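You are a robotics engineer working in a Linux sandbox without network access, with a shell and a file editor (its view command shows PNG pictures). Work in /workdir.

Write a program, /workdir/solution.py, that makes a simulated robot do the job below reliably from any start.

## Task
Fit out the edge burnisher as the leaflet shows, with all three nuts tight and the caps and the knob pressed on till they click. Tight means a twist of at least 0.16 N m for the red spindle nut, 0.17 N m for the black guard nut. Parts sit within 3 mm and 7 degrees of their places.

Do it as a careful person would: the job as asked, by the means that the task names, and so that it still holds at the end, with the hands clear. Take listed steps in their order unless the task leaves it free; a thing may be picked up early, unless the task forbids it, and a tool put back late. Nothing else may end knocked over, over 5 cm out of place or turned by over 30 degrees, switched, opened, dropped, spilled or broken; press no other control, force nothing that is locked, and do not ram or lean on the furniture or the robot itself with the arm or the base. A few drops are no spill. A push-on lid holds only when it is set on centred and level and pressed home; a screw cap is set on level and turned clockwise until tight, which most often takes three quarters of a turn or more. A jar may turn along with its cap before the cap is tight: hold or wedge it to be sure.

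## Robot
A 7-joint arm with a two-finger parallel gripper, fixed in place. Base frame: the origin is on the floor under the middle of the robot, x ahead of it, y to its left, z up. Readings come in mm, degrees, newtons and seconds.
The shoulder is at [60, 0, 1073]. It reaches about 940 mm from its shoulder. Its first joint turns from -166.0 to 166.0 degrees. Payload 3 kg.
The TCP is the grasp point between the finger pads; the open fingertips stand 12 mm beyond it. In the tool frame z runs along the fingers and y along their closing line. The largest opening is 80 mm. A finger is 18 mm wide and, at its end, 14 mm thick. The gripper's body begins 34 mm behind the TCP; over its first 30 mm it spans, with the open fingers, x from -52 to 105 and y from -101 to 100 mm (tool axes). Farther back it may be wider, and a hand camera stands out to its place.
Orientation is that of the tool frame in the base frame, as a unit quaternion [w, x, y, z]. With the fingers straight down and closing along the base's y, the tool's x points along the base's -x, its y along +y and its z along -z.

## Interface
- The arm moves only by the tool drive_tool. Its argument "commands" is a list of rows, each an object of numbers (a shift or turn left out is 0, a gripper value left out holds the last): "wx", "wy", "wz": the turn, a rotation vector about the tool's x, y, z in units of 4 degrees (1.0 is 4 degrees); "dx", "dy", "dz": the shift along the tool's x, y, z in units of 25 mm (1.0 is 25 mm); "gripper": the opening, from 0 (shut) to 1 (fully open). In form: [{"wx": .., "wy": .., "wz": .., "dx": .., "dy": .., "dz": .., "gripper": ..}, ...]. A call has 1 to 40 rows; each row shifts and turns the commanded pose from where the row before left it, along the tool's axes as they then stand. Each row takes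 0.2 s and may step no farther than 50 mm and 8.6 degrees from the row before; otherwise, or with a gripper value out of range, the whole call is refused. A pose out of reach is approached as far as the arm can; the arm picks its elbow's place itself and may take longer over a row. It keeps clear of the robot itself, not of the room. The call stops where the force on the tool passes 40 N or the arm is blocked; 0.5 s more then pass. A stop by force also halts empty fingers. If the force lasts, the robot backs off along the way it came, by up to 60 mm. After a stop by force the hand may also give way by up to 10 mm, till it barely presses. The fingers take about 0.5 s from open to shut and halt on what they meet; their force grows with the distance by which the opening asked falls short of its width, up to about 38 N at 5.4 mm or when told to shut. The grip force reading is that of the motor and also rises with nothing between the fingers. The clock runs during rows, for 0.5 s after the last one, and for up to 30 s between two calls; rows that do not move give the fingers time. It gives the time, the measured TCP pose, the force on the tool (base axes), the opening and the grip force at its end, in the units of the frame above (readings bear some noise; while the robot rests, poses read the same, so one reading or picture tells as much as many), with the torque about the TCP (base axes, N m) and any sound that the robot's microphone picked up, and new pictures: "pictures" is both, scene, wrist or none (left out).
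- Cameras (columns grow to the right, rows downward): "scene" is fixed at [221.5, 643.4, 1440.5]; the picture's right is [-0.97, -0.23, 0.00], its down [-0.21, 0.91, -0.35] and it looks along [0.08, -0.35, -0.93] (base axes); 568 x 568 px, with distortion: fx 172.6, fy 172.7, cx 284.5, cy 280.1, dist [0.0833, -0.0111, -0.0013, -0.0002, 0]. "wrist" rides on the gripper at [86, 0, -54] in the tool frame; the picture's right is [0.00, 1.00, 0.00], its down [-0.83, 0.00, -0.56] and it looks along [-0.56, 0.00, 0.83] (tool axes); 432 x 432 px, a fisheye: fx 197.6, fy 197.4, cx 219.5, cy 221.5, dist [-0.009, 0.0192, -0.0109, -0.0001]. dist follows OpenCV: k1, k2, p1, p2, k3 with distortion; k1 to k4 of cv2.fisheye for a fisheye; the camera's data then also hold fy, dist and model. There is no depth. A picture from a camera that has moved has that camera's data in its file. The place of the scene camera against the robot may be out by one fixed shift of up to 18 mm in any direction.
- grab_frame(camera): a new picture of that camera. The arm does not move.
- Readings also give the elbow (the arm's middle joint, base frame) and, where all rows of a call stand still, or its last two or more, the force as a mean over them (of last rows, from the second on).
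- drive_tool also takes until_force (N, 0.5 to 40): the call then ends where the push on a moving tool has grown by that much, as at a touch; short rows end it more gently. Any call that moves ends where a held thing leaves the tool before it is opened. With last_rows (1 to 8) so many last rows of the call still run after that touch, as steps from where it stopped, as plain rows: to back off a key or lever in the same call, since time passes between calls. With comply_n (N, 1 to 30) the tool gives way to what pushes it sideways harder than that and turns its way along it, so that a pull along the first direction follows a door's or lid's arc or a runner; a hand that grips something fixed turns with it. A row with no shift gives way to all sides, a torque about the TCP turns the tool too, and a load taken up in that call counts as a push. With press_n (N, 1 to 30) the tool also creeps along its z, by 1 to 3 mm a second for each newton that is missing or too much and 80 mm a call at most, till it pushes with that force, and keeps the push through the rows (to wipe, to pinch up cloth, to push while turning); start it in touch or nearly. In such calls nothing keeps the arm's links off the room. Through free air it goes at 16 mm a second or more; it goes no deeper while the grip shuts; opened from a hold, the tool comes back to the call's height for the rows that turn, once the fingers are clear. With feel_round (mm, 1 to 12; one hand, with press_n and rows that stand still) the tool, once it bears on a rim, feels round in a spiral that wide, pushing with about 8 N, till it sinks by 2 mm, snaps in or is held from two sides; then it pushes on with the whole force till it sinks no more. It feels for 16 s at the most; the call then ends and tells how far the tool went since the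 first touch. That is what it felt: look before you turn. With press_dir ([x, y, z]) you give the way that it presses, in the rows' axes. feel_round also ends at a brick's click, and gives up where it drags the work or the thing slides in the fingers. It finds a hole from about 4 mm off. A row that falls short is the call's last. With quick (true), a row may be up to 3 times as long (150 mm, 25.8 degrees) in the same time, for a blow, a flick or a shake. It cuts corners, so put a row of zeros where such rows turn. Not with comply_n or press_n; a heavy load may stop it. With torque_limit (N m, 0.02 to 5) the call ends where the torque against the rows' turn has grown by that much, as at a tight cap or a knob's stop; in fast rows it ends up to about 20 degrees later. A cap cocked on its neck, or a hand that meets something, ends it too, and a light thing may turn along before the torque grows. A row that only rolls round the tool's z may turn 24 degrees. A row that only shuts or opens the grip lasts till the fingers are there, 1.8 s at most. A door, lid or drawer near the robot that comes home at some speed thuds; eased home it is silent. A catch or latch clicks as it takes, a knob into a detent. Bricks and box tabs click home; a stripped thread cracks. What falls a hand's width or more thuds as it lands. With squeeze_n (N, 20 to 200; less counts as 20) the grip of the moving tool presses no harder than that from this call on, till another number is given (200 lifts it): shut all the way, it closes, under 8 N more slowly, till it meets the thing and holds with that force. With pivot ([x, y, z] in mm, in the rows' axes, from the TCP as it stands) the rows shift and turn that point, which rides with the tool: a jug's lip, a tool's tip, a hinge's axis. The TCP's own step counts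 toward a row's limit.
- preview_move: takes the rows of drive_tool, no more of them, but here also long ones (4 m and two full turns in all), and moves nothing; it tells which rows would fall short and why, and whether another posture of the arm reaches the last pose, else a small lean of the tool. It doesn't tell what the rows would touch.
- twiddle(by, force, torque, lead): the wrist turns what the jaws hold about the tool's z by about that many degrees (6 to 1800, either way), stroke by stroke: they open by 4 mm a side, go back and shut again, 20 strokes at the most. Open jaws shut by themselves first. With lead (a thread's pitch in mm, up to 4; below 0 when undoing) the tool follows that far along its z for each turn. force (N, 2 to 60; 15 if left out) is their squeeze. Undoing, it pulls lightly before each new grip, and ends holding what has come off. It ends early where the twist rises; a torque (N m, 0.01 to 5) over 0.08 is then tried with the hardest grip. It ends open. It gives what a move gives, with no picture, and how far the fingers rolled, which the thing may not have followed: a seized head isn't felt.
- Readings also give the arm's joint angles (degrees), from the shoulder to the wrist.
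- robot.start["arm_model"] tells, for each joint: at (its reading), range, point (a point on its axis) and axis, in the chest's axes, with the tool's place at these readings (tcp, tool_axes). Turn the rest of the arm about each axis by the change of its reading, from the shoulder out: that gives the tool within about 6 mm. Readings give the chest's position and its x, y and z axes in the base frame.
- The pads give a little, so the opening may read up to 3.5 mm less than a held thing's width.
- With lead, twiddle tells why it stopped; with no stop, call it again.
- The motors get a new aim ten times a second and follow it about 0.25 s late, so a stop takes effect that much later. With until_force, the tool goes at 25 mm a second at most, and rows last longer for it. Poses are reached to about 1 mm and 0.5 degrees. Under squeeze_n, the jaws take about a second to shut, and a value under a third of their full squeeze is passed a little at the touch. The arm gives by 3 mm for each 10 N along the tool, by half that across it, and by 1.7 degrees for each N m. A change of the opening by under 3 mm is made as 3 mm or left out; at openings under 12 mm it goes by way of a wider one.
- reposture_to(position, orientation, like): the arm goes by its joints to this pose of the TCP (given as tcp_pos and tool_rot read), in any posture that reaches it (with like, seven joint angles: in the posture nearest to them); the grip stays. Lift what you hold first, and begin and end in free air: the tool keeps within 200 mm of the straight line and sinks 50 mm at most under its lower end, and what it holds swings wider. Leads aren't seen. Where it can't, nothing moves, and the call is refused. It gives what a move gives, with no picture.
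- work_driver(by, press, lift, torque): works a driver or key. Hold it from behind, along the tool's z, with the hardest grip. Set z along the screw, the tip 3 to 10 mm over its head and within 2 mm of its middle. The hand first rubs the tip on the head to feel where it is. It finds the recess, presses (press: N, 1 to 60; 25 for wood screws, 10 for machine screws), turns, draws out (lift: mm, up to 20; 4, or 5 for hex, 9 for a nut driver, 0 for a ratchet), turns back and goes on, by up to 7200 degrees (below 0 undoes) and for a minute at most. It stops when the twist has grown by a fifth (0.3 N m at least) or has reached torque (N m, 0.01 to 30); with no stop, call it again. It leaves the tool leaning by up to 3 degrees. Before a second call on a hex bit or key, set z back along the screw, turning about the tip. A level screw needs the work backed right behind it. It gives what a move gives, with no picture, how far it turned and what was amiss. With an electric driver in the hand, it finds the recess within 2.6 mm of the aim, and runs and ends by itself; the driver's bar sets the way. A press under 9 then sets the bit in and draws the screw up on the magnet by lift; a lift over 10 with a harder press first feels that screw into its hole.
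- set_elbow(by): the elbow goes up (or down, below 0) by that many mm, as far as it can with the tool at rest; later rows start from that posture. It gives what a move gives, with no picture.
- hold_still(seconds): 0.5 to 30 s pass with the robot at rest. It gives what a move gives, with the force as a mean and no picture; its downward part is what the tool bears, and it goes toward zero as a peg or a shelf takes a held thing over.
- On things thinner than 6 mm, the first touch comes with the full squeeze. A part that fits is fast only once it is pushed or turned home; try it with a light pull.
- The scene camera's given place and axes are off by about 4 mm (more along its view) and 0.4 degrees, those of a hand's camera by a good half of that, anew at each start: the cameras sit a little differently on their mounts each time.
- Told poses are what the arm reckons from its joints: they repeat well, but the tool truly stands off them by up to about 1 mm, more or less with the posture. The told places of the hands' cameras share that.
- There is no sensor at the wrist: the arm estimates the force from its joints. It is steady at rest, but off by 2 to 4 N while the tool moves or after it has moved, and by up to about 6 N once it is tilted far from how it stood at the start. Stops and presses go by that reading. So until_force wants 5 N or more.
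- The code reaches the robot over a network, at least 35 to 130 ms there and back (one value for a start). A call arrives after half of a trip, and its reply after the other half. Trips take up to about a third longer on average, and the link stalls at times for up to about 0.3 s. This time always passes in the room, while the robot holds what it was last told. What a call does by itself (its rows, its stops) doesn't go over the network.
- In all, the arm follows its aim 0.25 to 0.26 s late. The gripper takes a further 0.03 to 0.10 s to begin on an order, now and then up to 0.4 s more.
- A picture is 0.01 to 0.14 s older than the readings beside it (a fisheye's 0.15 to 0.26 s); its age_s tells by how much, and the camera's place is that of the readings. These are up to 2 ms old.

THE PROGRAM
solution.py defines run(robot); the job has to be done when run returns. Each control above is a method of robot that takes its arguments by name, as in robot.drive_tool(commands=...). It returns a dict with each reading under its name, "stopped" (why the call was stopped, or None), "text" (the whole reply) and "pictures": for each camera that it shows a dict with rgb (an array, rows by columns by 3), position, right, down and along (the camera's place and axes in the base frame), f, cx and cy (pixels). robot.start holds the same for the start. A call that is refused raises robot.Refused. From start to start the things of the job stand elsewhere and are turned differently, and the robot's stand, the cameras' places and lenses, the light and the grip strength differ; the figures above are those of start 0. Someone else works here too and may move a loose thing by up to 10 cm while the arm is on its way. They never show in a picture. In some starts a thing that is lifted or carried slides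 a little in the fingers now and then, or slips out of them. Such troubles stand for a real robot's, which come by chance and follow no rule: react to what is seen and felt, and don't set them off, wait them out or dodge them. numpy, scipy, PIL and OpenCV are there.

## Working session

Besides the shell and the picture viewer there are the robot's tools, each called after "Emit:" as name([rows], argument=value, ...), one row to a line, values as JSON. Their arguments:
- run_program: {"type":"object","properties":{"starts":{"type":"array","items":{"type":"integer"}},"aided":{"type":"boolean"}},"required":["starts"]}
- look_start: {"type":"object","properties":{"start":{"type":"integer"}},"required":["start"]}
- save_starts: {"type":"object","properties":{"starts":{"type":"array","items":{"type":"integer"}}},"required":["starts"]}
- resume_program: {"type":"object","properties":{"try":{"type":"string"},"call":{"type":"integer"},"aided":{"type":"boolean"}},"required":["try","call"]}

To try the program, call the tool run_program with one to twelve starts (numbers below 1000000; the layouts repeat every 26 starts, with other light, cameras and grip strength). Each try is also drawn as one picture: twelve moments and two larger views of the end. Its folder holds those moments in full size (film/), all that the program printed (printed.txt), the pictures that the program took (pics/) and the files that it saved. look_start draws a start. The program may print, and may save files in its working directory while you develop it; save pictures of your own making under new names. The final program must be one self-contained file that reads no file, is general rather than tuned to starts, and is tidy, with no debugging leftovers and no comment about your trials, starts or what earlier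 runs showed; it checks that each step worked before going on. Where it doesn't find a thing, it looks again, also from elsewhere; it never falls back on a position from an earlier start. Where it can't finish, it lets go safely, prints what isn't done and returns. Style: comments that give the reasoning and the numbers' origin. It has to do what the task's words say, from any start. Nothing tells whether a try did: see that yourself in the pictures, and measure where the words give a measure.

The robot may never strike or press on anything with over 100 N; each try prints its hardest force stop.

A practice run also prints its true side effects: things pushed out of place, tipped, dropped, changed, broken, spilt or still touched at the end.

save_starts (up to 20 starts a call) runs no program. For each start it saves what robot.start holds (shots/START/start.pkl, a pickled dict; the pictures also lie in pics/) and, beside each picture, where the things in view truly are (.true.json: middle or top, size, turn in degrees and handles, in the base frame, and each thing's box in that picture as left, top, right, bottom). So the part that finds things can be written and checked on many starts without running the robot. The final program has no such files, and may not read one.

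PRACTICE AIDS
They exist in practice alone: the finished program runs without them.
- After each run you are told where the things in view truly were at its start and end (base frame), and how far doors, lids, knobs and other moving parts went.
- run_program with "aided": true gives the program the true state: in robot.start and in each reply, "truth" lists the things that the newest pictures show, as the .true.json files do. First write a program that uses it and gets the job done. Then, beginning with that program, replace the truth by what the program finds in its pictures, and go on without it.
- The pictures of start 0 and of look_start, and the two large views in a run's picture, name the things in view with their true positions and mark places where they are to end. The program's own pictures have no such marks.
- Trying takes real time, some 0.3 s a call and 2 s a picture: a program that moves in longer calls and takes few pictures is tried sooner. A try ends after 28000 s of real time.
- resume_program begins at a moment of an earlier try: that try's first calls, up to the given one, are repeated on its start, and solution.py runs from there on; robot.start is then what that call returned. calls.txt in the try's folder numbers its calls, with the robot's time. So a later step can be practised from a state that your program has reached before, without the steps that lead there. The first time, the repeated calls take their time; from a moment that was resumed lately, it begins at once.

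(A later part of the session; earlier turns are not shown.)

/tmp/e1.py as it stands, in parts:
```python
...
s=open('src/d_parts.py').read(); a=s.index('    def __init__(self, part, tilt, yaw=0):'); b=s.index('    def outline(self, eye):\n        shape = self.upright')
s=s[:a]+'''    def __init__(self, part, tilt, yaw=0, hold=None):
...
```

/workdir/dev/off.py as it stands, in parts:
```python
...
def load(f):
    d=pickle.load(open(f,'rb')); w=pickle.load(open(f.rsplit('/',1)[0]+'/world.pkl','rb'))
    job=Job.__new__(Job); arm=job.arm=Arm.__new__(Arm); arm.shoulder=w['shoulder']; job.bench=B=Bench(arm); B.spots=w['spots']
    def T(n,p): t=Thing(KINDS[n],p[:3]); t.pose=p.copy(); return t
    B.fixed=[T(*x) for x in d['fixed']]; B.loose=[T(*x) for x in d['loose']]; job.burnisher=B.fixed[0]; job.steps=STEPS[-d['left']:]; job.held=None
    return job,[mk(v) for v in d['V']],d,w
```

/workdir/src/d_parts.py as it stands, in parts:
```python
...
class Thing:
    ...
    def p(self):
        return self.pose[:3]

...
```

Emit:
run_program(starts=[20,21,22,23,24,25,1000,1023,1050,1071,1098,1129], aided=false)

```text
start 20: the program ran to its end; ended at 2488 s after 1193 calls; force stops 0; side effects: none; picture: runs/050_start20/film.png
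truly, at the start (base frame, mm): steel drive collar middle [723.0, 24.0, 745.0], turned 24.0 degrees; white felt wheel middle [766.0, 287.0, 748.0], turned 151.0 degrees; brass wheel spacer middle [411.0, 73.0, 745.0], turned -98.0 degrees; dark wide-groove wheel middle [442.0, 143.0, 751.0], turned -164.0 degrees; pale three-groove wheel middle [638.0, 251.0, 751.0], turned 168.0 degrees; black top flange middle [458.0, -4.0, 744.0], turned 65.0 degrees; grey dust pan middle [579.0, 395.0, 757.0], turned -52.0 degrees; yellow guard middle [736.0, -317.0, 786.0], turned -77.0 degrees; steel guide axle middle [520.0, -135.0, 773.0], turned -70.0 degrees; white guide spool middle [716.0, -130.0, 756.0], turned -113.0 degrees; steel guide axle middle [504.0, -327.0, 773.0], turned 133.0 degrees; white guide spool middle [446.0, -74.0, 756.0], turned -139.0 degrees; brass wax socket middle [504.0, -269.0, 758.0], turned 64.0 degrees; orange wax stick middle [658.0, -310.0, 766.0], turned 1.0 degrees; red spindle nut middle [413.0, 279.0, 747.0], turned -68.0 degrees; blue axle cap middle [423.0, -152.0, 746.0], turned -130.0 degrees
truly, at the end (base frame, mm): white felt wheel middle [603.0, 0.0, 818.0], turned 128.0 degrees; dark wide-groove wheel middle [603.0, 0.0, 847.0], turned -136.0 degrees; pale three-groove wheel middle [603.0, 0.0, 869.0], turned 177.0 degrees; black top flange middle [603.0, 0.0, 884.0], turned 93.0 degrees; grey dust pan middle [556.0, 0.0, 765.0], turned -90.0 degrees; yellow guard middle [653.0, 0.0, 846.0], turned -90.0 degrees; white guide spool middle [556.0, 75.0, 824.0], turned -3.0 degrees; white guide spool middle [556.0, -75.0, 824.0], turned -51.0 degrees; brass wax socket middle [600.0, 124.0, 798.0], turned 113.0 degrees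; orange wax stick middle [600.0, 124.0, 810.0], turned 43.0 degrees; red spindle nut middle [603.0, 0.0, 897.0], turned -95.0 degrees; blue axle cap middle [556.0, -75.0, 847.0], turned -108.0 degrees; black guard nut middle [653.0, 68.0, 811.0], turned -175.0 degrees; blue axle cap middle [556.0, 75.0, 847.0], turned 75.0 degrees; black guard nut middle [653.0, -68.0, 811.0], turned 69.0 degrees; grey speed knob middle [600.0, -124.0, 809.0], turned 129.0 degrees

start 21: the program ran to its end; ended at 1854 s after 918 calls; force stops 0; side effects: none; picture: runs/050_start21/film.png
truly, at the start (base frame, mm): steel drive collar middle [254.0, 536.0, 745.0], turned 54.0 degrees; white felt wheel middle [132.0, 814.0, 748.0], turned 86.0 degrees; brass wheel spacer middle [274.0, 480.0, 745.0], turned 155.0 degrees; dark wide-groove wheel middle [271.0, 633.0, 751.0], turned -94.0 degrees; pale three-groove wheel middle [272.0, 776.0, 751.0], turned 179.0 degrees; black top flange middle [48.0, 730.0, 744.0], turned 29.0 degrees; grey dust pan middle [421.0, 759.0, 757.0], turned -107.0 degrees; yellow guard middle [545.0, 249.0, 786.0], turned 14.0 degrees; steel guide axle middle [780.0, 492.0, 773.0], turned -96.0 degrees; white guide spool middle [824.0, 280.0, 756.0], turned 132.0 degrees; steel guide axle middle [808.0, 99.0, 773.0], turned 164.0 degrees; white guide spool middle [720.0, 443.0, 756.0], turned -164.0 degrees; brass wax socket middle [693.0, 117.0, 758.0], turned -151.0 degrees; orange wax stick middle [357.0, 323.0, 766.0], turned -11.0 degrees; red spindle nut middle [391.0, 437.0, 747.0], turned -101.0 degrees; black guard nut middle [697.0, 397.0, 747.0], turned 29.0 degrees
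truly, at the end (base frame, mm): white felt wheel middle [497.0, 497.0, 818.0], turned 115.0 degrees; dark wide-groove wheel middle [497.0, 497.0, 847.0], turned -103.0 degrees; pale three-groove wheel middle [497.0, 497.0, 869.0], turned -155.0 degrees; black top flange middle [497.0, 497.0, 884.0], turned -10.0 degrees; grey dust pan middle [464.0, 464.0, 765.0], turned -45.0 degrees; yellow guard middle [533.0, 533.0, 846.0], turned -45.0 degrees; white guide spool middle [410.0, 517.0, 824.0], turned 61.0 degrees; white guide spool middle [517.0, 411.0, 824.0], turned -154.0 degrees; brass wax socket middle [407.0, 583.0, 798.0], turned -101.0 degrees; orange wax stick middle [407.0, 583.0, 810.0], turned -1.0 degrees; red spindle nut middle [497.0, 497.0, 897.0], turned -98.0 degrees; blue axle cap middle [517.0, 411.0, 847.0], turned -135.0 degrees; black guard nut middle [484.0, 581.0, 811.0], turned -159.0 degrees; blue axle cap middle [411.0, 517.0, 847.0], turned 20.0 degrees; black guard nut middle [581.0, 484.0, 811.0], turned -82.0 degrees; grey speed knob middle [583.0, 407.0, 809.0], turned -63.0 degrees

start 22: the program ran to its end; ended at 2148 s after 1080 calls; force stops 0; side effects: none; picture: runs/050_start22/film.png
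truly, at the start (base frame, mm): steel drive collar middle [488.0, 532.0, 745.0], turned 42.0 degrees; white felt wheel middle [457.0, 252.0, 748.0], turned 165.0 degrees; brass wheel spacer middle [793.0, 217.0, 745.0], turned -75.0 degrees; dark wide-groove wheel middle [465.0, 159.0, 751.0], turned -44.0 degrees; pale three-groove wheel middle [631.0, 472.0, 751.0], turned 90.0 degrees; black top flange middle [483.0, 344.0, 744.0], turned -157.0 degrees; grey dust pan middle [854.0, 317.0, 757.0], turned -100.0 degrees; yellow guard middle [816.0, -211.0, 786.0], turned 88.0 degrees; steel guide axle middle [717.0, -159.0, 773.0], turned -131.0 degrees; white guide spool middle [536.0, -5.0, 756.0], turned 8.0 degrees; steel guide axle middle [807.0, -28.0, 773.0], turned 77.0 degrees; white guide spool middle [571.0, -325.0, 756.0], turned 94.0 degrees; brass wax socket middle [465.0, -105.0, 758.0], turned -32.0 degrees; orange wax stick middle [763.0, -171.0, 766.0], turned 172.0 degrees; red spindle nut middle [773.0, 432.0, 747.0], turned -25.0 degrees; blue axle cap middle [765.0, -389.0, 746.0], turned -102.0 degrees
truly, at the end (base frame, mm): white felt wheel middle [653.0, 50.0, 818.0], turned 136.0 degrees; dark wide-groove wheel middle [653.0, 50.0, 847.0], turned -53.0 degrees; pale three-groove wheel middle [653.0, 50.0, 869.0], turned 64.0 degrees; black top flange middle [653.0, 50.0, 884.0], turned 174.0 degrees; grey dust pan middle [606.0, 51.0, 765.0], turned -90.0 degrees; yellow guard middle [703.0, 50.0, 846.0], turned -90.0 degrees; white guide spool middle [606.0, -25.0, 824.0], turned 95.0 degrees; white guide spool middle [607.0, 125.0, 824.0], turned 23.0 degrees; brass wax socket middle [650.0, 174.0, 798.0], turned -2.0 degrees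; orange wax stick middle [650.0, 174.0, 810.0], turned -157.0 degrees; red spindle nut middle [653.0, 50.0, 897.0], turned 28.0 degrees; blue axle cap middle [606.0, -25.0, 847.0], turned 153.0 degrees; black guard nut middle [703.0, -18.0, 811.0], turned -39.0 degrees; blue axle cap middle [606.0, 125.0, 847.0], turned -102.0 degrees; black guard nut middle [703.0, 118.0, 811.0], turned -109.0 degrees; grey speed knob middle [650.0, -74.0, 809.0], turned 140.0 degrees

start 23: the program ran to its end; ended at 1652 s after 824 calls; force stops 0; side effects: none; picture: runs/050_start23/film.png
truly, at the start (base frame, mm): steel drive collar middle [464.0, 434.0, 745.0], turned 28.0 degrees; white felt wheel middle [500.0, 34.0, 748.0], turned 96.0 degrees; brass wheel spacer middle [568.0, 202.0, 745.0], turned -65.0 degrees; dark wide-groove wheel middle [711.0, 135.0, 751.0], turned 101.0 degrees; pale three-groove wheel middle [457.0, 327.0, 751.0], turned 178.0 degrees; black top flange middle [431.0, 202.0, 744.0], turned 92.0 degrees; grey dust pan middle [666.0, 255.0, 757.0], turned -165.0 degrees; yellow guard middle [638.0, -467.0, 786.0], turned 93.0 degrees; steel guide axle middle [528.0, -579.0, 773.0], turned 131.0 degrees; white guide spool middle [426.0, -87.0, 756.0], turned -38.0 degrees; steel guide axle middle [424.0, -294.0, 773.0], turned -82.0 degrees; white guide spool middle [488.0, -278.0, 756.0], turned 112.0 degrees; brass wax socket middle [575.0, -552.0, 758.0], turned 172.0 degrees; orange wax stick middle [358.0, -162.0, 766.0], turned -150.0 degrees; red spindle nut middle [495.0, 154.0, 747.0], turned 106.0 degrees; black guard nut middle [455.0, -390.0, 747.0], turned 10.0 degrees
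truly, at the end (base frame, mm): white felt wheel middle [603.0, -50.0, 818.0], turned 116.0 degrees; dark wide-groove wheel middle [603.0, -50.0, 847.0], turned 50.0 degrees; pale three-groove wheel middle [603.0, -50.0, 869.0], turned 138.0 degrees; black top flange middle [603.0, -50.0, 884.0], turned 62.0 degrees; grey dust pan middle [557.0, -50.0, 765.0], turned -90.0 degrees; yellow guard middle [653.0, -49.0, 846.0], turned -90.0 degrees; white guide spool middle [556.0, 25.0, 824.0], turned -129.0 degrees; white guide spool middle [556.0, -125.0, 824.0], turned -167.0 degrees; brass wax socket middle [600.0, 74.0, 798.0], turned -128.0 degrees; orange wax stick middle [600.0, 74.0, 810.0], turned -120.0 degrees; red spindle nut middle [603.0, -50.0, 897.0], turned 65.0 degrees; blue axle cap middle [556.0, 25.0, 847.0], turned 178.0 degrees; black guard nut middle [653.0, -118.0, 811.0], turned -91.0 degrees; blue axle cap middle [556.0, -125.0, 847.0], turned -118.0 degrees; black guard nut middle [653.0, 18.0, 811.0], turned 69.0 degrees; grey speed knob middle [600.0, -174.0, 809.0], turned -25.0 degrees

start 24: the program ran to its end; ended at 2321 s after 1156 calls; force stops 0; side effects: none; picture: runs/050_start24/film.png
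truly, at the start (base frame, mm): steel drive collar middle [183.0, 662.0, 745.0], turned -79.0 degrees; white felt wheel middle [65.0, 722.0, 748.0], turned -13.0 degrees; brass wheel spacer middle [299.0, 726.0, 745.0], turned 145.0 degrees; dark wide-groove wheel middle [78.0, 514.0, 751.0], turned -75.0 degrees; pale three-groove wheel middle [269.0, 641.0, 751.0], turned 46.0 degrees; black top flange middle [431.0, 600.0, 744.0], turned 132.0 degrees; grey dust pan middle [236.0, 798.0, 757.0], turned 93.0 degrees; yellow guard middle [596.0, 134.0, 786.0], turned 59.0 degrees; steel guide axle middle [405.0, 634.0, 773.0], turned 57.0 degrees; white guide spool middle [428.0, 216.0, 756.0], turned 146.0 degrees; steel guide axle middle [355.0, 305.0, 773.0], turned -127.0 degrees; white guide spool middle [421.0, 311.0, 756.0], turned 132.0 degrees; brass wax socket middle [299.0, 327.0, 758.0], turned -10.0 degrees; orange wax stick middle [660.0, 380.0, 766.0], turned 41.0 degrees; red spindle nut middle [202.0, 528.0, 747.0], turned -125.0 degrees; black guard nut middle [704.0, 96.0, 747.0], turned 9.0 degrees
truly, at the end (base frame, mm): white felt wheel middle [391.0, 462.0, 818.0], turned -39.0 degrees; dark wide-groove wheel middle [391.0, 462.0, 847.0], turned -110.0 degrees; pale three-groove wheel middle [391.0, 461.0, 869.0], turned 16.0 degrees; black top flange middle [391.0, 462.0, 884.0], turned 162.0 degrees; grey dust pan middle [358.0, 429.0, 765.0], turned -45.0 degrees; yellow guard middle [427.0, 498.0, 846.0], turned -45.0 degrees; white guide spool middle [305.0, 481.0, 824.0], turned -49.0 degrees; white guide spool middle [411.0, 375.0, 824.0], turned -168.0 degrees; brass wax socket middle [302.0, 547.0, 798.0], turned -11.0 degrees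; orange wax stick middle [302.0, 547.0, 810.0], turned 81.0 degrees; red spindle nut middle [391.0, 462.0, 897.0], turned -160.0 degrees; blue axle cap middle [411.0, 376.0, 847.0], turned 93.0 degrees; black guard nut middle [474.0, 449.0, 811.0], turned -107.0 degrees; blue axle cap middle [305.0, 482.0, 847.0], turned 179.0 degrees; black guard nut middle [378.0, 545.0, 811.0], turned -143.0 degrees; grey speed knob middle [477.0, 372.0, 809.0], turned 40.0 degrees

start 25: the program ran to its end; ended at 2058 s after 995 calls; force stops 0; side effects: none; picture: runs/050_start25/film.png
truly, at the start (base frame, mm): steel drive collar middle [729.0, -384.0, 745.0], turned -130.0 degrees; white felt wheel middle [870.0, -138.0, 748.0], turned -86.0 degrees; brass wheel spacer middle [574.0, -192.0, 745.0], turned 97.0 degrees; dark wide-groove wheel middle [780.0, -27.0, 751.0], turned 75.0 degrees; pale three-groove wheel middle [663.0, -66.0, 751.0], turned -39.0 degrees; black top flange middle [652.0, -475.0, 744.0], turned 45.0 degrees; grey dust pan middle [837.0, -307.0, 757.0], turned -156.0 degrees; yellow guard middle [430.0, -769.0, 786.0], turned -62.0 degrees; steel guide axle middle [562.0, -483.0, 773.0], turned 81.0 degrees; white guide spool middle [85.0, -563.0, 756.0], turned -117.0 degrees; steel guide axle middle [164.0, -542.0, 773.0], turned 170.0 degrees; white guide spool middle [198.0, -672.0, 756.0], turned -11.0 degrees; brass wax socket middle [416.0, -226.0, 758.0], turned 101.0 degrees; orange wax stick middle [442.0, -304.0, 766.0], turned -8.0 degrees; red spindle nut middle [497.0, -259.0, 747.0], turned 115.0 degrees; blue axle cap middle [439.0, -570.0, 746.0], turned -39.0 degrees
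truly, at the end (base frame, mm): white felt wheel middle [532.0, -391.0, 818.0], turned -37.0 degrees; dark wide-groove wheel middle [532.0, -391.0, 847.0], turned 35.0 degrees; pale three-groove wheel middle [532.0, -391.0, 869.0], turned 83.0 degrees; black top flange middle [532.0, -391.0, 884.0], turned 65.0 degrees; grey dust pan middle [499.0, -358.0, 765.0], turned -135.0 degrees; yellow guard middle [568.0, -427.0, 846.0], turned -135.0 degrees; white guide spool middle [446.0, -411.0, 824.0], turned -27.0 degrees; white guide spool middle [552.0, -305.0, 824.0], turned -53.0 degrees; brass wax socket middle [618.0, -301.0, 798.0], turned 101.0 degrees; orange wax stick middle [618.0, -302.0, 810.0], turned 4.0 degrees; red spindle nut middle [532.0, -391.0, 897.0], turned 178.0 degrees; blue axle cap middle [552.0, -305.0, 847.0], turned 90.0 degrees; black guard nut middle [520.0, -474.0, 811.0], turned 138.0 degrees; blue axle cap middle [446.0, -411.0, 847.0], turned -46.0 degrees; black guard nut middle [616.0, -378.0, 811.0], turned 104.0 degrees; grey speed knob middle [443.0, -477.0, 809.0], turned 70.0 degrees

start 1000: the program ran to its end; ended at 2423 s after 1160 calls; force stops 0; side effects: none; picture: runs/050_start1000/film.png
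truly, at the start (base frame, mm): steel drive collar middle [581.0, 297.0, 745.0], turned -147.0 degrees; white felt wheel middle [578.0, 148.0, 748.0], turned 92.0 degrees; brass wheel spacer middle [509.0, 281.0, 745.0], turned 136.0 degrees; dark wide-groove wheel middle [747.0, 162.0, 751.0], turned 84.0 degrees; pale three-groove wheel middle [661.0, 394.0, 751.0], turned -59.0 degrees; black top flange middle [542.0, 219.0, 744.0], turned 140.0 degrees; grey dust pan middle [771.0, 253.0, 757.0], turned 93.0 degrees; yellow guard middle [607.0, -512.0, 786.0], turned -23.0 degrees; steel guide axle middle [774.0, -297.0, 773.0], turned -92.0 degrees; white guide spool middle [487.0, -155.0, 756.0], turned -7.0 degrees; steel guide axle middle [514.0, -388.0, 773.0], turned -64.0 degrees; white guide spool middle [746.0, -236.0, 756.0], turned 33.0 degrees; brass wax socket middle [565.0, -54.0, 758.0], turned -8.0 degrees; orange wax stick middle [640.0, -251.0, 766.0], turned 160.0 degrees; red spindle nut middle [819.0, 28.0, 747.0], turned -57.0 degrees; blue axle cap middle [595.0, -185.0, 746.0], turned -44.0 degrees
truly, at the end (base frame, mm): white felt wheel middle [703.0, -50.0, 818.0], turned 48.0 degrees; dark wide-groove wheel middle [703.0, -50.0, 847.0], turned 65.0 degrees; pale three-groove wheel middle [703.0, -50.0, 869.0], turned -97.0 degrees; black top flange middle [703.0, -50.0, 884.0], turned 114.0 degrees; grey dust pan middle [656.0, -50.0, 765.0], turned -90.0 degrees; yellow guard middle [754.0, -50.0, 846.0], turned -90.0 degrees; white guide spool middle [656.0, -125.0, 824.0], turned 54.0 degrees; white guide spool middle [656.0, 26.0, 824.0], turned -172.0 degrees; brass wax socket middle [700.0, 74.0, 798.0], turned 9.0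 degrees; orange wax stick middle [701.0, 73.0, 810.0], turned 170.0 degrees; red spindle nut middle [703.0, -50.0, 897.0], turned 0.0 degrees; blue axle cap middle [656.0, -125.0, 847.0], turned -44.0 degrees; black guard nut middle [753.0, -118.0, 811.0], turned 10.0 degrees; blue axle cap middle [656.0, 25.0, 847.0], turned -25.0 degrees; black guard nut middle [753.0, 18.0, 811.0], turned -172.0 degrees; grey speed knob middle [700.0, -174.0, 809.0], turned -93.0 degrees

start 1023: the program ran to its end; ended at 2251 s after 1093 calls; force stops 0; side effects: none; picture: runs/050_start1023/film.png
truly, at the start (base frame, mm): steel drive collar middle [394.0, 513.0, 745.0], turned -89.0 degrees; white felt wheel middle [159.0, 605.0, 748.0], turned 149.0 degrees; brass wheel spacer middle [303.0, 368.0, 745.0], turned -59.0 degrees; dark wide-groove wheel middle [313.0, 466.0, 751.0], turned -38.0 degrees; pale three-groove wheel middle [209.0, 433.0, 751.0], turned -38.0 degrees; black top flange middle [216.0, 519.0, 744.0], turned -93.0 degrees; grey dust pan middle [553.0, 573.0, 757.0], turned 112.0 degrees; yellow guard middle [939.0, 93.0, 786.0], turned 49.0 degrees; steel guide axle middle [490.0, 282.0, 773.0], turned 158.0 degrees; white guide spool middle [857.0, -28.0, 756.0], turned -89.0 degrees; steel guide axle middle [809.0, 61.0, 773.0], turned -2.0 degrees; white guide spool middle [770.0, 354.0, 756.0], turned 121.0 degrees; brass wax socket middle [618.0, 114.0, 758.0], turned 72.0 degrees; orange wax stick middle [838.0, 92.0, 766.0], turned 8.0 degrees; red spindle nut middle [359.0, 610.0, 747.0], turned -9.0 degrees; blue axle cap middle [542.0, 213.0, 746.0], turned 165.0 degrees
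truly, at the end (base frame, mm): white felt wheel middle [568.0, 356.0, 818.0], turned 119.0 degrees; dark wide-groove wheel middle [568.0, 355.0, 847.0], turned -57.0 degrees; pale three-groove wheel middle [568.0, 356.0, 869.0], turned -67.0 degrees; black top flange middle [568.0, 356.0, 884.0], turned -48.0 degrees; grey dust pan middle [535.0, 322.0, 765.0], turned -45.0 degrees; yellow guard middle [604.0, 391.0, 846.0], turned -45.0 degrees; white guide spool middle [482.0, 375.0, 824.0], turned -78.0 degrees; white guide spool middle [587.0, 270.0, 824.0], turned -170.0 degrees; brass wax socket middle [478.0, 442.0, 798.0], turned 122.0 degrees; orange wax stick middle [478.0, 442.0, 810.0], turned 48.0 degrees; red spindle nut middle [568.0, 356.0, 897.0], turned -23.0 degrees; blue axle cap middle [588.0, 270.0, 847.0], turned 165.0 degrees; black guard nut middle [651.0, 343.0, 811.0], turned -12.0 degrees; blue axle cap middle [482.0, 376.0, 847.0], turned -124.0 degrees; black guard nut middle [555.0, 439.0, 811.0], turned 139.0 degrees; grey speed knob middle [653.0, 266.0, 809.0], turned -30.0 degrees

start 1050: the program ran to its end; ended at 2070 s after 1055 calls; force stops 0; side effects: none; picture: runs/050_start1050/film.png
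truly, at the start (base frame, mm): steel drive collar middle [315.0, 636.0, 745.0], turned -115.0 degrees; white felt wheel middle [8.0, 759.0, 748.0], turned -104.0 degrees; brass wheel spacer middle [201.0, 605.0, 745.0], turned -178.0 degrees; dark wide-groove wheel middle [462.0, 358.0, 751.0], turned -155.0 degrees; pale three-groove wheel middle [380.0, 753.0, 751.0], turned 9.0 degrees; black top flange middle [105.0, 718.0, 744.0], turned -166.0 degrees; grey dust pan middle [247.0, 783.0, 757.0], turned -38.0 degrees; yellow guard middle [884.0, 332.0, 786.0], turned 97.0 degrees; steel guide axle middle [776.0, 267.0, 773.0], turned -146.0 degrees; white guide spool middle [538.0, 158.0, 756.0], turned -90.0 degrees; steel guide axle middle [675.0, 170.0, 773.0], turned 41.0 degrees; white guide spool middle [732.0, 330.0, 756.0], turned 29.0 degrees; brass wax socket middle [598.0, 268.0, 758.0], turned -159.0 degrees; orange wax stick middle [780.0, 13.0, 766.0], turned -150.0 degrees; red spindle nut middle [178.0, 546.0, 747.0], turned 108.0 degrees; blue axle cap middle [398.0, 306.0, 746.0], turned 80.0 degrees
truly, at the end (base frame, mm): white felt wheel middle [497.0, 497.0, 818.0], turned -143.0 degrees; dark wide-groove wheel middle [497.0, 497.0, 847.0], turned -94.0 degrees; pale three-groove wheel middle [497.0, 497.0, 869.0], turned -144.0 degrees; black top flange middle [497.0, 497.0, 884.0], turned 154.0 degrees; grey dust pan middle [465.0, 464.0, 765.0], turned -45.0 degrees; yellow guard middle [533.0, 533.0, 846.0], turned -45.0 degrees; white guide spool middle [516.0, 411.0, 824.0], turned -20.0 degrees; white guide spool middle [411.0, 516.0, 824.0], turned -51.0 degrees; brass wax socket middle [407.0, 583.0, 798.0], turned -128.0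 degrees; orange wax stick middle [406.0, 583.0, 810.0], turned -87.0 degrees; red spindle nut middle [497.0, 497.0, 897.0], turned 67.0 degrees; blue axle cap middle [517.0, 411.0, 847.0], turned 80.0 degrees; black guard nut middle [581.0, 484.0, 811.0], turned 132.0 degrees; blue axle cap middle [411.0, 517.0, 847.0], turned 145.0 degrees; black guard nut middle [484.0, 581.0, 811.0], turned -26.0 degrees; grey speed knob middle [583.0, 407.0, 809.0], turned 89.0 degrees

start 1071: the program ran to its end; ended at 1863 s after 920 calls; force stops 0; side effects: none; picture: runs/050_start1071/film.png
truly, at the start (base frame, mm): steel drive collar middle [275.0, 364.0, 745.0], turned 161.0 degrees; white felt wheel middle [299.0, 511.0, 748.0], turned 144.0 degrees; brass wheel spacer middle [144.0, 641.0, 745.0], turned 16.0 degrees; dark wide-groove wheel middle [555.0, 544.0, 751.0], turned -8.0 degrees; pale three-groove wheel middle [268.0, 832.0, 751.0], turned -24.0 degrees; black top flange middle [323.0, 429.0, 744.0], turned -1.0 degrees; grey dust pan middle [376.0, 696.0, 757.0], turned 96.0 degrees; yellow guard middle [829.0, 150.0, 786.0], turned 129.0 degrees; steel guide axle middle [621.0, 498.0, 773.0], turned 147.0 degrees; white guide spool middle [375.0, 250.0, 756.0], turned 43.0 degrees; steel guide axle middle [571.0, 245.0, 773.0], turned 20.0 degrees; white guide spool middle [663.0, 467.0, 756.0], turned 67.0 degrees; brass wax socket middle [335.0, 566.0, 758.0], turned -131.0 degrees; orange wax stick middle [701.0, 110.0, 766.0], turned -100.0 degrees; red spindle nut middle [203.0, 543.0, 747.0], turned -48.0 degrees; black guard nut middle [561.0, 183.0, 747.0], turned 3.0 degrees
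truly, at the end (base frame, mm): white felt wheel middle [497.0, 427.0, 818.0], turned 46.0 degrees; dark wide-groove wheel middle [497.0, 426.0, 847.0], turned 20.0 degrees; pale three-groove wheel middle [497.0, 427.0, 869.0], turned 164.0 degrees; black top flange middle [497.0, 426.0, 884.0], turned -108.0 degrees; grey dust pan middle [464.0, 394.0, 765.0], turned -45.0 degrees; yellow guard middle [534.0, 462.0, 846.0], turned -45.0 degrees; white guide spool middle [517.0, 340.0, 824.0], turned 94.0 degrees; white guide spool middle [411.0, 446.0, 824.0], turned -13.0 degrees; brass wax socket middle [407.0, 512.0, 798.0], turned -130.0 degrees; orange wax stick middle [408.0, 512.0, 810.0], turned -50.0 degrees; red spindle nut middle [497.0, 426.0, 897.0], turned -81.0 degrees; blue axle cap middle [517.0, 340.0, 847.0], turned 158.0 degrees; black guard nut middle [581.0, 414.0, 811.0], turned -18.0 degrees; blue axle cap middle [411.0, 446.0, 847.0], turned 18.0 degrees; black guard nut middle [484.0, 510.0, 811.0], turned -48.0 degrees; grey speed knob middle [583.0, 337.0, 809.0], turned -13.0 degrees

start 1098: the program ran to its end; ended at 1955 s after 922 calls; force stops 0; side effects: none; picture: runs/050_start1098/film.png
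truly, at the start (base frame, mm): steel drive collar middle [99.0, 670.0, 745.0], turned -86.0 degrees; white felt wheel middle [-29.0, 820.0, 748.0], turned 83.0 degrees; brass wheel spacer middle [226.0, 662.0, 745.0], turned -144.0 degrees; dark wide-groove wheel middle [83.0, 510.0, 751.0], turned -134.0 degrees; pale three-groove wheel middle [267.0, 793.0, 751.0], turned 17.0 degrees; black top flange middle [191.0, 483.0, 744.0], turned -96.0 degrees; grey dust pan middle [173.0, 851.0, 757.0], turned -33.0 degrees; yellow guard middle [474.0, 604.0, 786.0], turned -51.0 degrees; steel guide axle middle [417.0, 265.0, 773.0], turned 79.0 degrees; white guide spool middle [244.0, 411.0, 756.0], turned 24.0 degrees; steel guide axle middle [713.0, 514.0, 773.0], turned -33.0 degrees; white guide spool middle [496.0, 137.0, 756.0], turned -41.0 degrees; brass wax socket middle [401.0, 155.0, 758.0], turned 85.0 degrees; orange wax stick middle [649.0, 357.0, 766.0], turned 174.0 degrees; red spindle nut middle [295.0, 715.0, 747.0], turned 12.0 degrees; black guard nut middle [565.0, 480.0, 747.0], turned 143.0 degrees
truly, at the end (base frame, mm): white felt wheel middle [356.0, 497.0, 818.0], turned 123.0 degrees; dark wide-groove wheel middle [356.0, 497.0, 847.0], turned -164.0 degrees; pale three-groove wheel middle [356.0, 497.0, 869.0], turned 77.0 degrees; black top flange middle [356.0, 497.0, 884.0], turned 164.0 degrees; grey dust pan middle [323.0, 464.0, 765.0], turned -45.0 degrees; yellow guard middle [392.0, 533.0, 846.0], turned -45.0 degrees; white guide spool middle [269.0, 517.0, 824.0], turned 92.0 degrees; white guide spool middle [376.0, 411.0, 824.0], turned 28.0 degrees; brass wax socket middle [266.0, 583.0, 798.0], turned 139.0 degrees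; orange wax stick middle [266.0, 583.0, 810.0], turned -146.0 degrees; red spindle nut middle [356.0, 497.0, 897.0], turned -13.0 degrees; blue axle cap middle [376.0, 411.0, 847.0], turned -126.0 degrees; black guard nut middle [343.0, 581.0, 811.0], turned -175.0 degrees; blue axle cap middle [270.0, 517.0, 847.0], turned -48.0 degrees; black guard nut middle [439.0, 484.0, 811.0], turned 97.0 degrees; grey speed knob middle [441.0, 407.0, 809.0], turned -92.0 degrees

start 1129: the program ran to its end; ended at 1827 s after 915 calls; force stops 0; side effects: none; picture: runs/050_start1129/film.png
truly, at the start (base frame, mm): steel drive collar middle [361.0, 367.0, 745.0], turned -8.0 degrees; white felt wheel middle [152.0, 605.0, 748.0], turned 73.0 degrees; brass wheel spacer middle [303.0, 402.0, 745.0], turned 87.0 degrees; dark wide-groove wheel middle [452.0, 686.0, 751.0], turned 174.0 degrees; pale three-groove wheel middle [111.0, 792.0, 751.0], turned -112.0 degrees; black top flange middle [561.0, 541.0, 744.0], turned 45.0 degrees; grey dust pan middle [315.0, 615.0, 757.0], turned 156.0 degrees; yellow guard middle [510.0, 211.0, 786.0], turned -49.0 degrees; steel guide axle middle [616.0, 41.0, 773.0], turned -110.0 degrees; white guide spool middle [435.0, 315.0, 756.0], turned 165.0 degrees; steel guide axle middle [619.0, 221.0, 773.0], turned -53.0 degrees; white guide spool middle [693.0, 389.0, 756.0], turned -155.0 degrees; brass wax socket middle [745.0, 168.0, 758.0], turned -175.0 degrees; orange wax stick middle [805.0, 112.0, 766.0], turned -122.0 degrees; red spindle nut middle [218.0, 557.0, 747.0], turned -59.0 degrees; blue axle cap middle [461.0, 157.0, 746.0], turned 178.0 degrees
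truly, at the end (base frame, mm): white felt wheel middle [497.0, 427.0, 818.0], turned 32.0 degrees; dark wide-groove wheel middle [497.0, 426.0, 847.0], turned -175.0 degrees; pale three-groove wheel middle [497.0, 426.0, 869.0], turned -172.0 degrees; black top flange middle [497.0, 426.0, 884.0], turned -79.0 degrees; grey dust pan middle [464.0, 394.0, 765.0], turned -45.0 degrees; yellow guard middle [532.0, 461.0, 846.0], turned -45.0 degrees; white guide spool middle [517.0, 340.0, 824.0], turned -116.0 degrees; white guide spool middle [411.0, 446.0, 824.0], turned 145.0 degrees; brass wax socket middle [407.0, 513.0, 798.0], turned -155.0 degrees; orange wax stick middle [407.0, 513.0, 810.0], turned -72.0 degrees; red spindle nut middle [497.0, 426.0, 897.0], turned -82.0 degrees; blue axle cap middle [517.0, 340.0, 847.0], turned -162.0 degrees; black guard nut middle [484.0, 510.0, 811.0], turned -178.0 degrees; blue axle cap middle [411.0, 446.0, 847.0], turned -96.0 degrees; black guard nut middle [581.0, 414.0, 811.0], turned 134.0 degrees; grey speed knob middle [583.0, 337.0, 809.0], turned 31.0 degrees
```

```bash
cd /workdir; cmp solution.py dev/solution_050.py && echo "solution.py is the tested final build"; wc -c runs/050_*/printed.txt | tail -13; ls runs/050_start20 runs/050_start20/pics | head -20; head -5 runs/050_start20/calls.txt; cat runs/050_*/calls.txt | cut -d' ' -f4- | sort | uniq -c; grep -n -i "trial\|start [0-9]\|earlier run\|debug\|truth\|todo" solution.py
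```

```text
solution.py is the tested final build
0 runs/050_start1000/printed.txt
0 runs/050_start1023/printed.txt
0 runs/050_start1050/printed.txt
0 runs/050_start1071/printed.txt
0 runs/050_start1098/printed.txt
0 runs/050_start1129/printed.txt
0 runs/050_start20/printed.txt
0 runs/050_start21/printed.txt
0 runs/050_start22/printed.txt
0 runs/050_start23/printed.txt
0 runs/050_start24/printed.txt
0 runs/050_start25/printed.txt
0 total
runs/050_start20:
calls.txt
film
film.png
pics
printed.txt
solution.py

runs/050_start20/pics:
000_scene.json
000_scene.png
000_wrist.json
000_wrist.png
001_wrist.json
001_wrist.png
004_wrist.json
004_wrist.png
008_wrist.json
008_wrist.png
012_wrist.json
1 0.1 s grab_frame
2 1.5 s drive_tool
3 3.3 s drive_tool
4 3.4 s grab_frame
5 7.4 s drive_tool
  10005 drive_tool
   1961 grab_frame
    225 reposture_to
     40 twiddle
```

View /workdir/runs/050_start20/film.png

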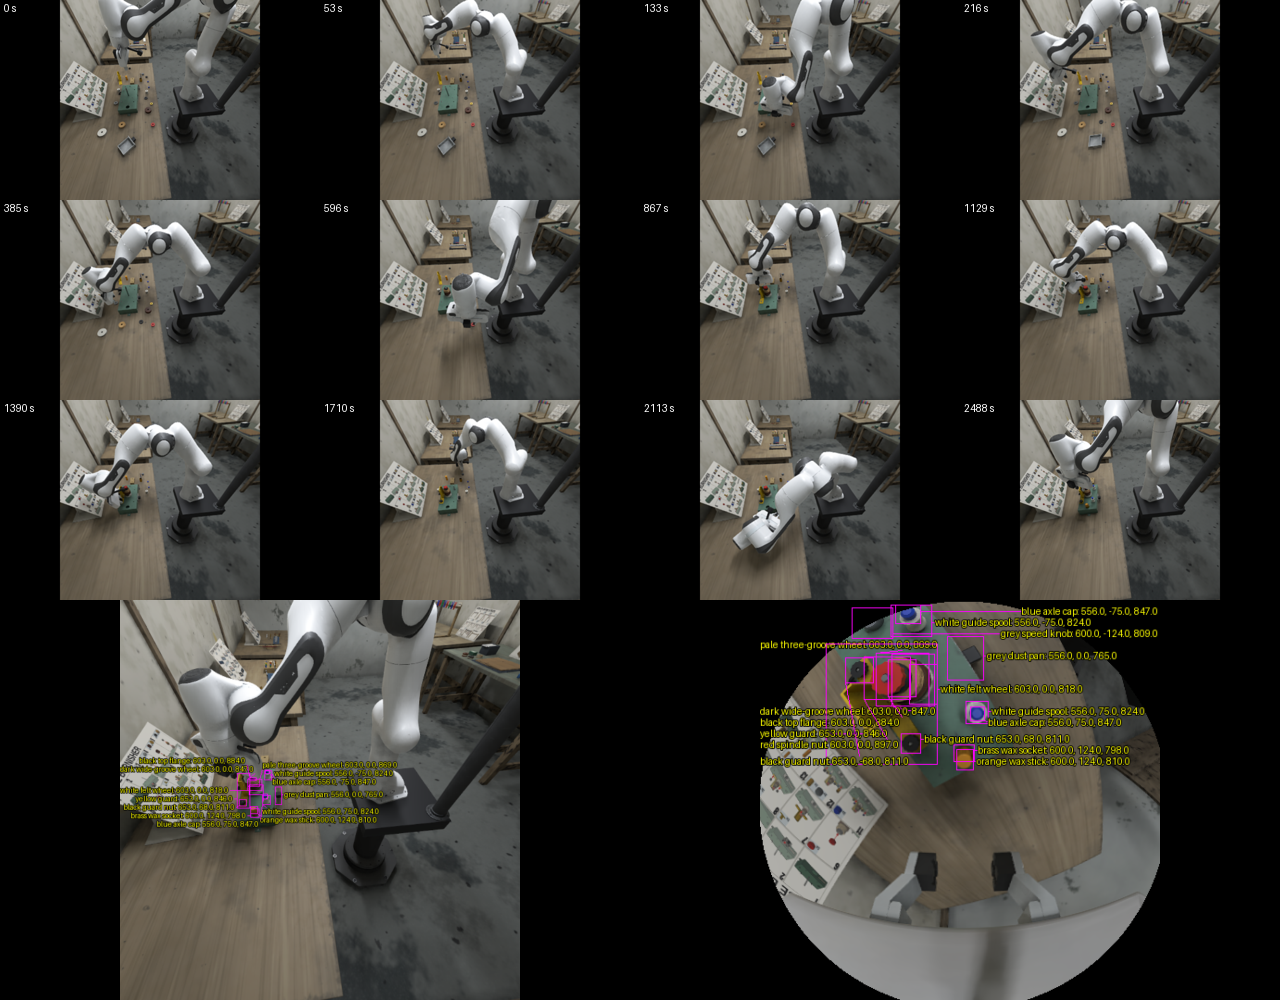

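```bash
cd /workdir; cat > /tmp/c.py <<'E'
import glob,json,os,sys,numpy as np,cv2
ims=[]
for d in sorted(glob.glob(f'runs/{sys.argv[1]}_start*'),key=lambda s:int(s[14:])):
    P=[]
    for f in sorted(glob.glob(d+'/pics/*_wrist.json'),key=lambda f:int(os.path.basename(f).split('_')[0])):
        j=json.load(open(f)); j=j.get('camera',j) if not 'position' in j else j
        r,dn,al=[np.array(j[k]) for k in('right','down','along')]
        x=-0.83*dn-0.56*al; z=-0.56*dn+0.83*al
        P.append((int(os.path.basename(f).split('_')[0]),np.array(j['position'])-86*x+54*z,f))
    grabs=sum('grab' in l for l in open(d+'/calls.txt'))
    hi=[abs(p[1][2]-980)<4 for p in P]; S=[i for i in range(len(P)-9) if all(hi[i:i+10]) and not hi[i-1]]
    print(d[9:],'pics',len(P),'of',grabs,'extra surveys',len(S)-1)
    for i in S[1:]:
        print('    before',[(P[k][0],*P[k][1].round().astype(int).tolist()) for k in range(i-3,i)],'survey at',P[i][0])
        for k in (i-1,i+10):
            im=cv2.imread(P[k][2][:-4]+'png')[120:320,120:320].copy(); cv2.putText(im,f'{d[14:]}:{P[k][0]} '+('before' if k<i else 'after'),(2,12),0,.45,(0,255,255)); ims.append(im)
while len(ims)%6: ims.append(0*ims[0])
if ims: cv2.imwrite('/tmp/a.png',np.vstack([np.hstack(ims[i:i+6]) for i in range(0,len(ims),6)]))
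E
python3 /tmp/c.py 050
```

```text
start20 pics 210 of 209 extra surveys 4
    before [(98, 544, 367, 831), (100, 543, 367, 764), (106, 429, 1, 783)] survey at 122
    before [(711, 511, -135, 855), (715, 512, -134, 841), (717, 512, -134, 790)] survey at 726
    before [(862, 605, -370, 791), (870, 554, 75, 887), (883, 553, 77, 851)] survey at 888
    before [(940, 562, 63, 817), (950, 516, 155, 811), (955, 440, 264, 811)] survey at 960
start21 pics 130 of 129 extra surveys 0
start22 pics 176 of 175 extra surveys 2
    before [(89, 811, 326, 833), (91, 811, 326, 766), (97, 479, 50, 784)] survey at 119
    before [(829, 530, -187, 856), (833, 449, -215, 811), (835, 449, -216, 756)] survey at 844
start23 pics 125 of 124 extra surveys 0
start24 pics 200 of 199 extra surveys 3
    before [(113, -33, 675, 834), (115, -33, 676, 766), (124, 268, 339, 785)] survey at 144
    before [(281, 299, 725, 855), (285, 298, 724, 807), (287, 298, 724, 754)] survey at 296
    before [(899, 451, 298, 856), (903, 428, 215, 829), (905, 428, 215, 767)] survey at 914
start25 pics 163 of 162 extra surveys 2
    before [(196, 534, -391, 931), (200, 873, -138, 855), (204, 869, -139, 816)] survey at 210
    before [(330, 734, -18, 855), (334, 663, -67, 819), (337, 663, -67, 754)] survey at 346
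start1000 pics 203 of 202 extra surveys 5
    before [(102, 815, 255, 833), (104, 816, 255, 766), (113, 529, -50, 785)] survey at 129
    before [(182, 478, 451, 832), (184, 478, 451, 764), (190, 530, -50, 783)] survey at 206
    before [(281, 611, 377, 855), (286, 582, 297, 807), (288, 581, 297, 754)] survey at 297
    before [(395, 525, 366, 855), (399, 509, 281, 808), (401, 509, 282, 755)] survey at 409
    before [(551, 703, -51, 931), (555, 819, 28, 855), (559, 820, 29, 813)] survey at 564
start1023 pics 182 of 181 extra surveys 2
    before [(210, 243, 427, 854), (214, 303, 367, 806), (217, 303, 367, 754)] survey at 226
    before [(356, 180, 596, 856), (361, 217, 519, 806), (363, 216, 518, 755)] survey at 372
start1050 pics 155 of 154 extra surveys 2
    before [(74, 218, 747, 855), (79, 218, 746, 831), (81, 218, 746, 764)] survey at 89
    before [(162, 398, 614, 856), (166, 315, 636, 807), (169, 315, 636, 754)] survey at 178
start1071 pics 139 of 138 extra surveys 1
    before [(88, 376, 303, 785), (103, 253, 446, 856), (108, 275, 363, 807)] survey at 114
start1098 pics 147 of 146 extra surveys 1
    before [(77, 243, 411, 766), (92, 303, 381, 855), (99, 302, 381, 817)] survey at 107
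start1129 pics 143 of 142 extra surveys 1
    before [(688, 654, 298, 855), (692, 617, 220, 840), (694, 618, 220, 789)] survey at 703
```

View /tmp/a.png

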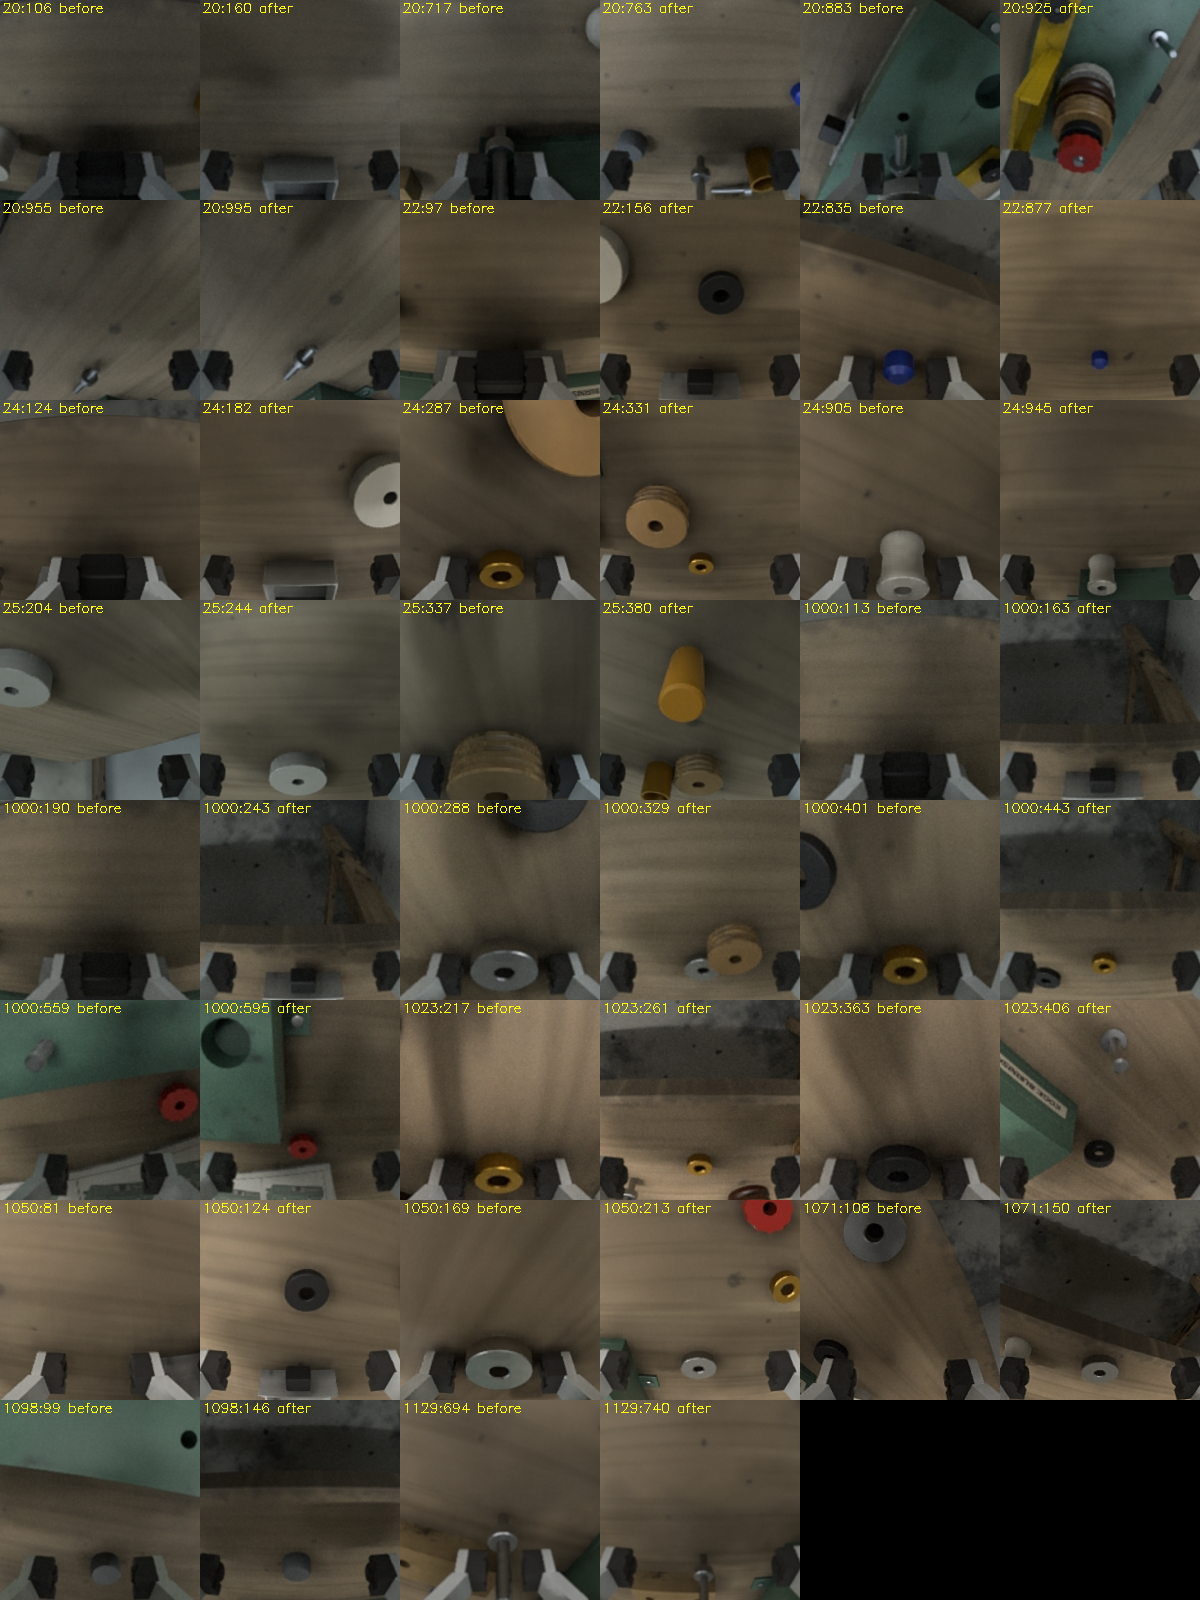

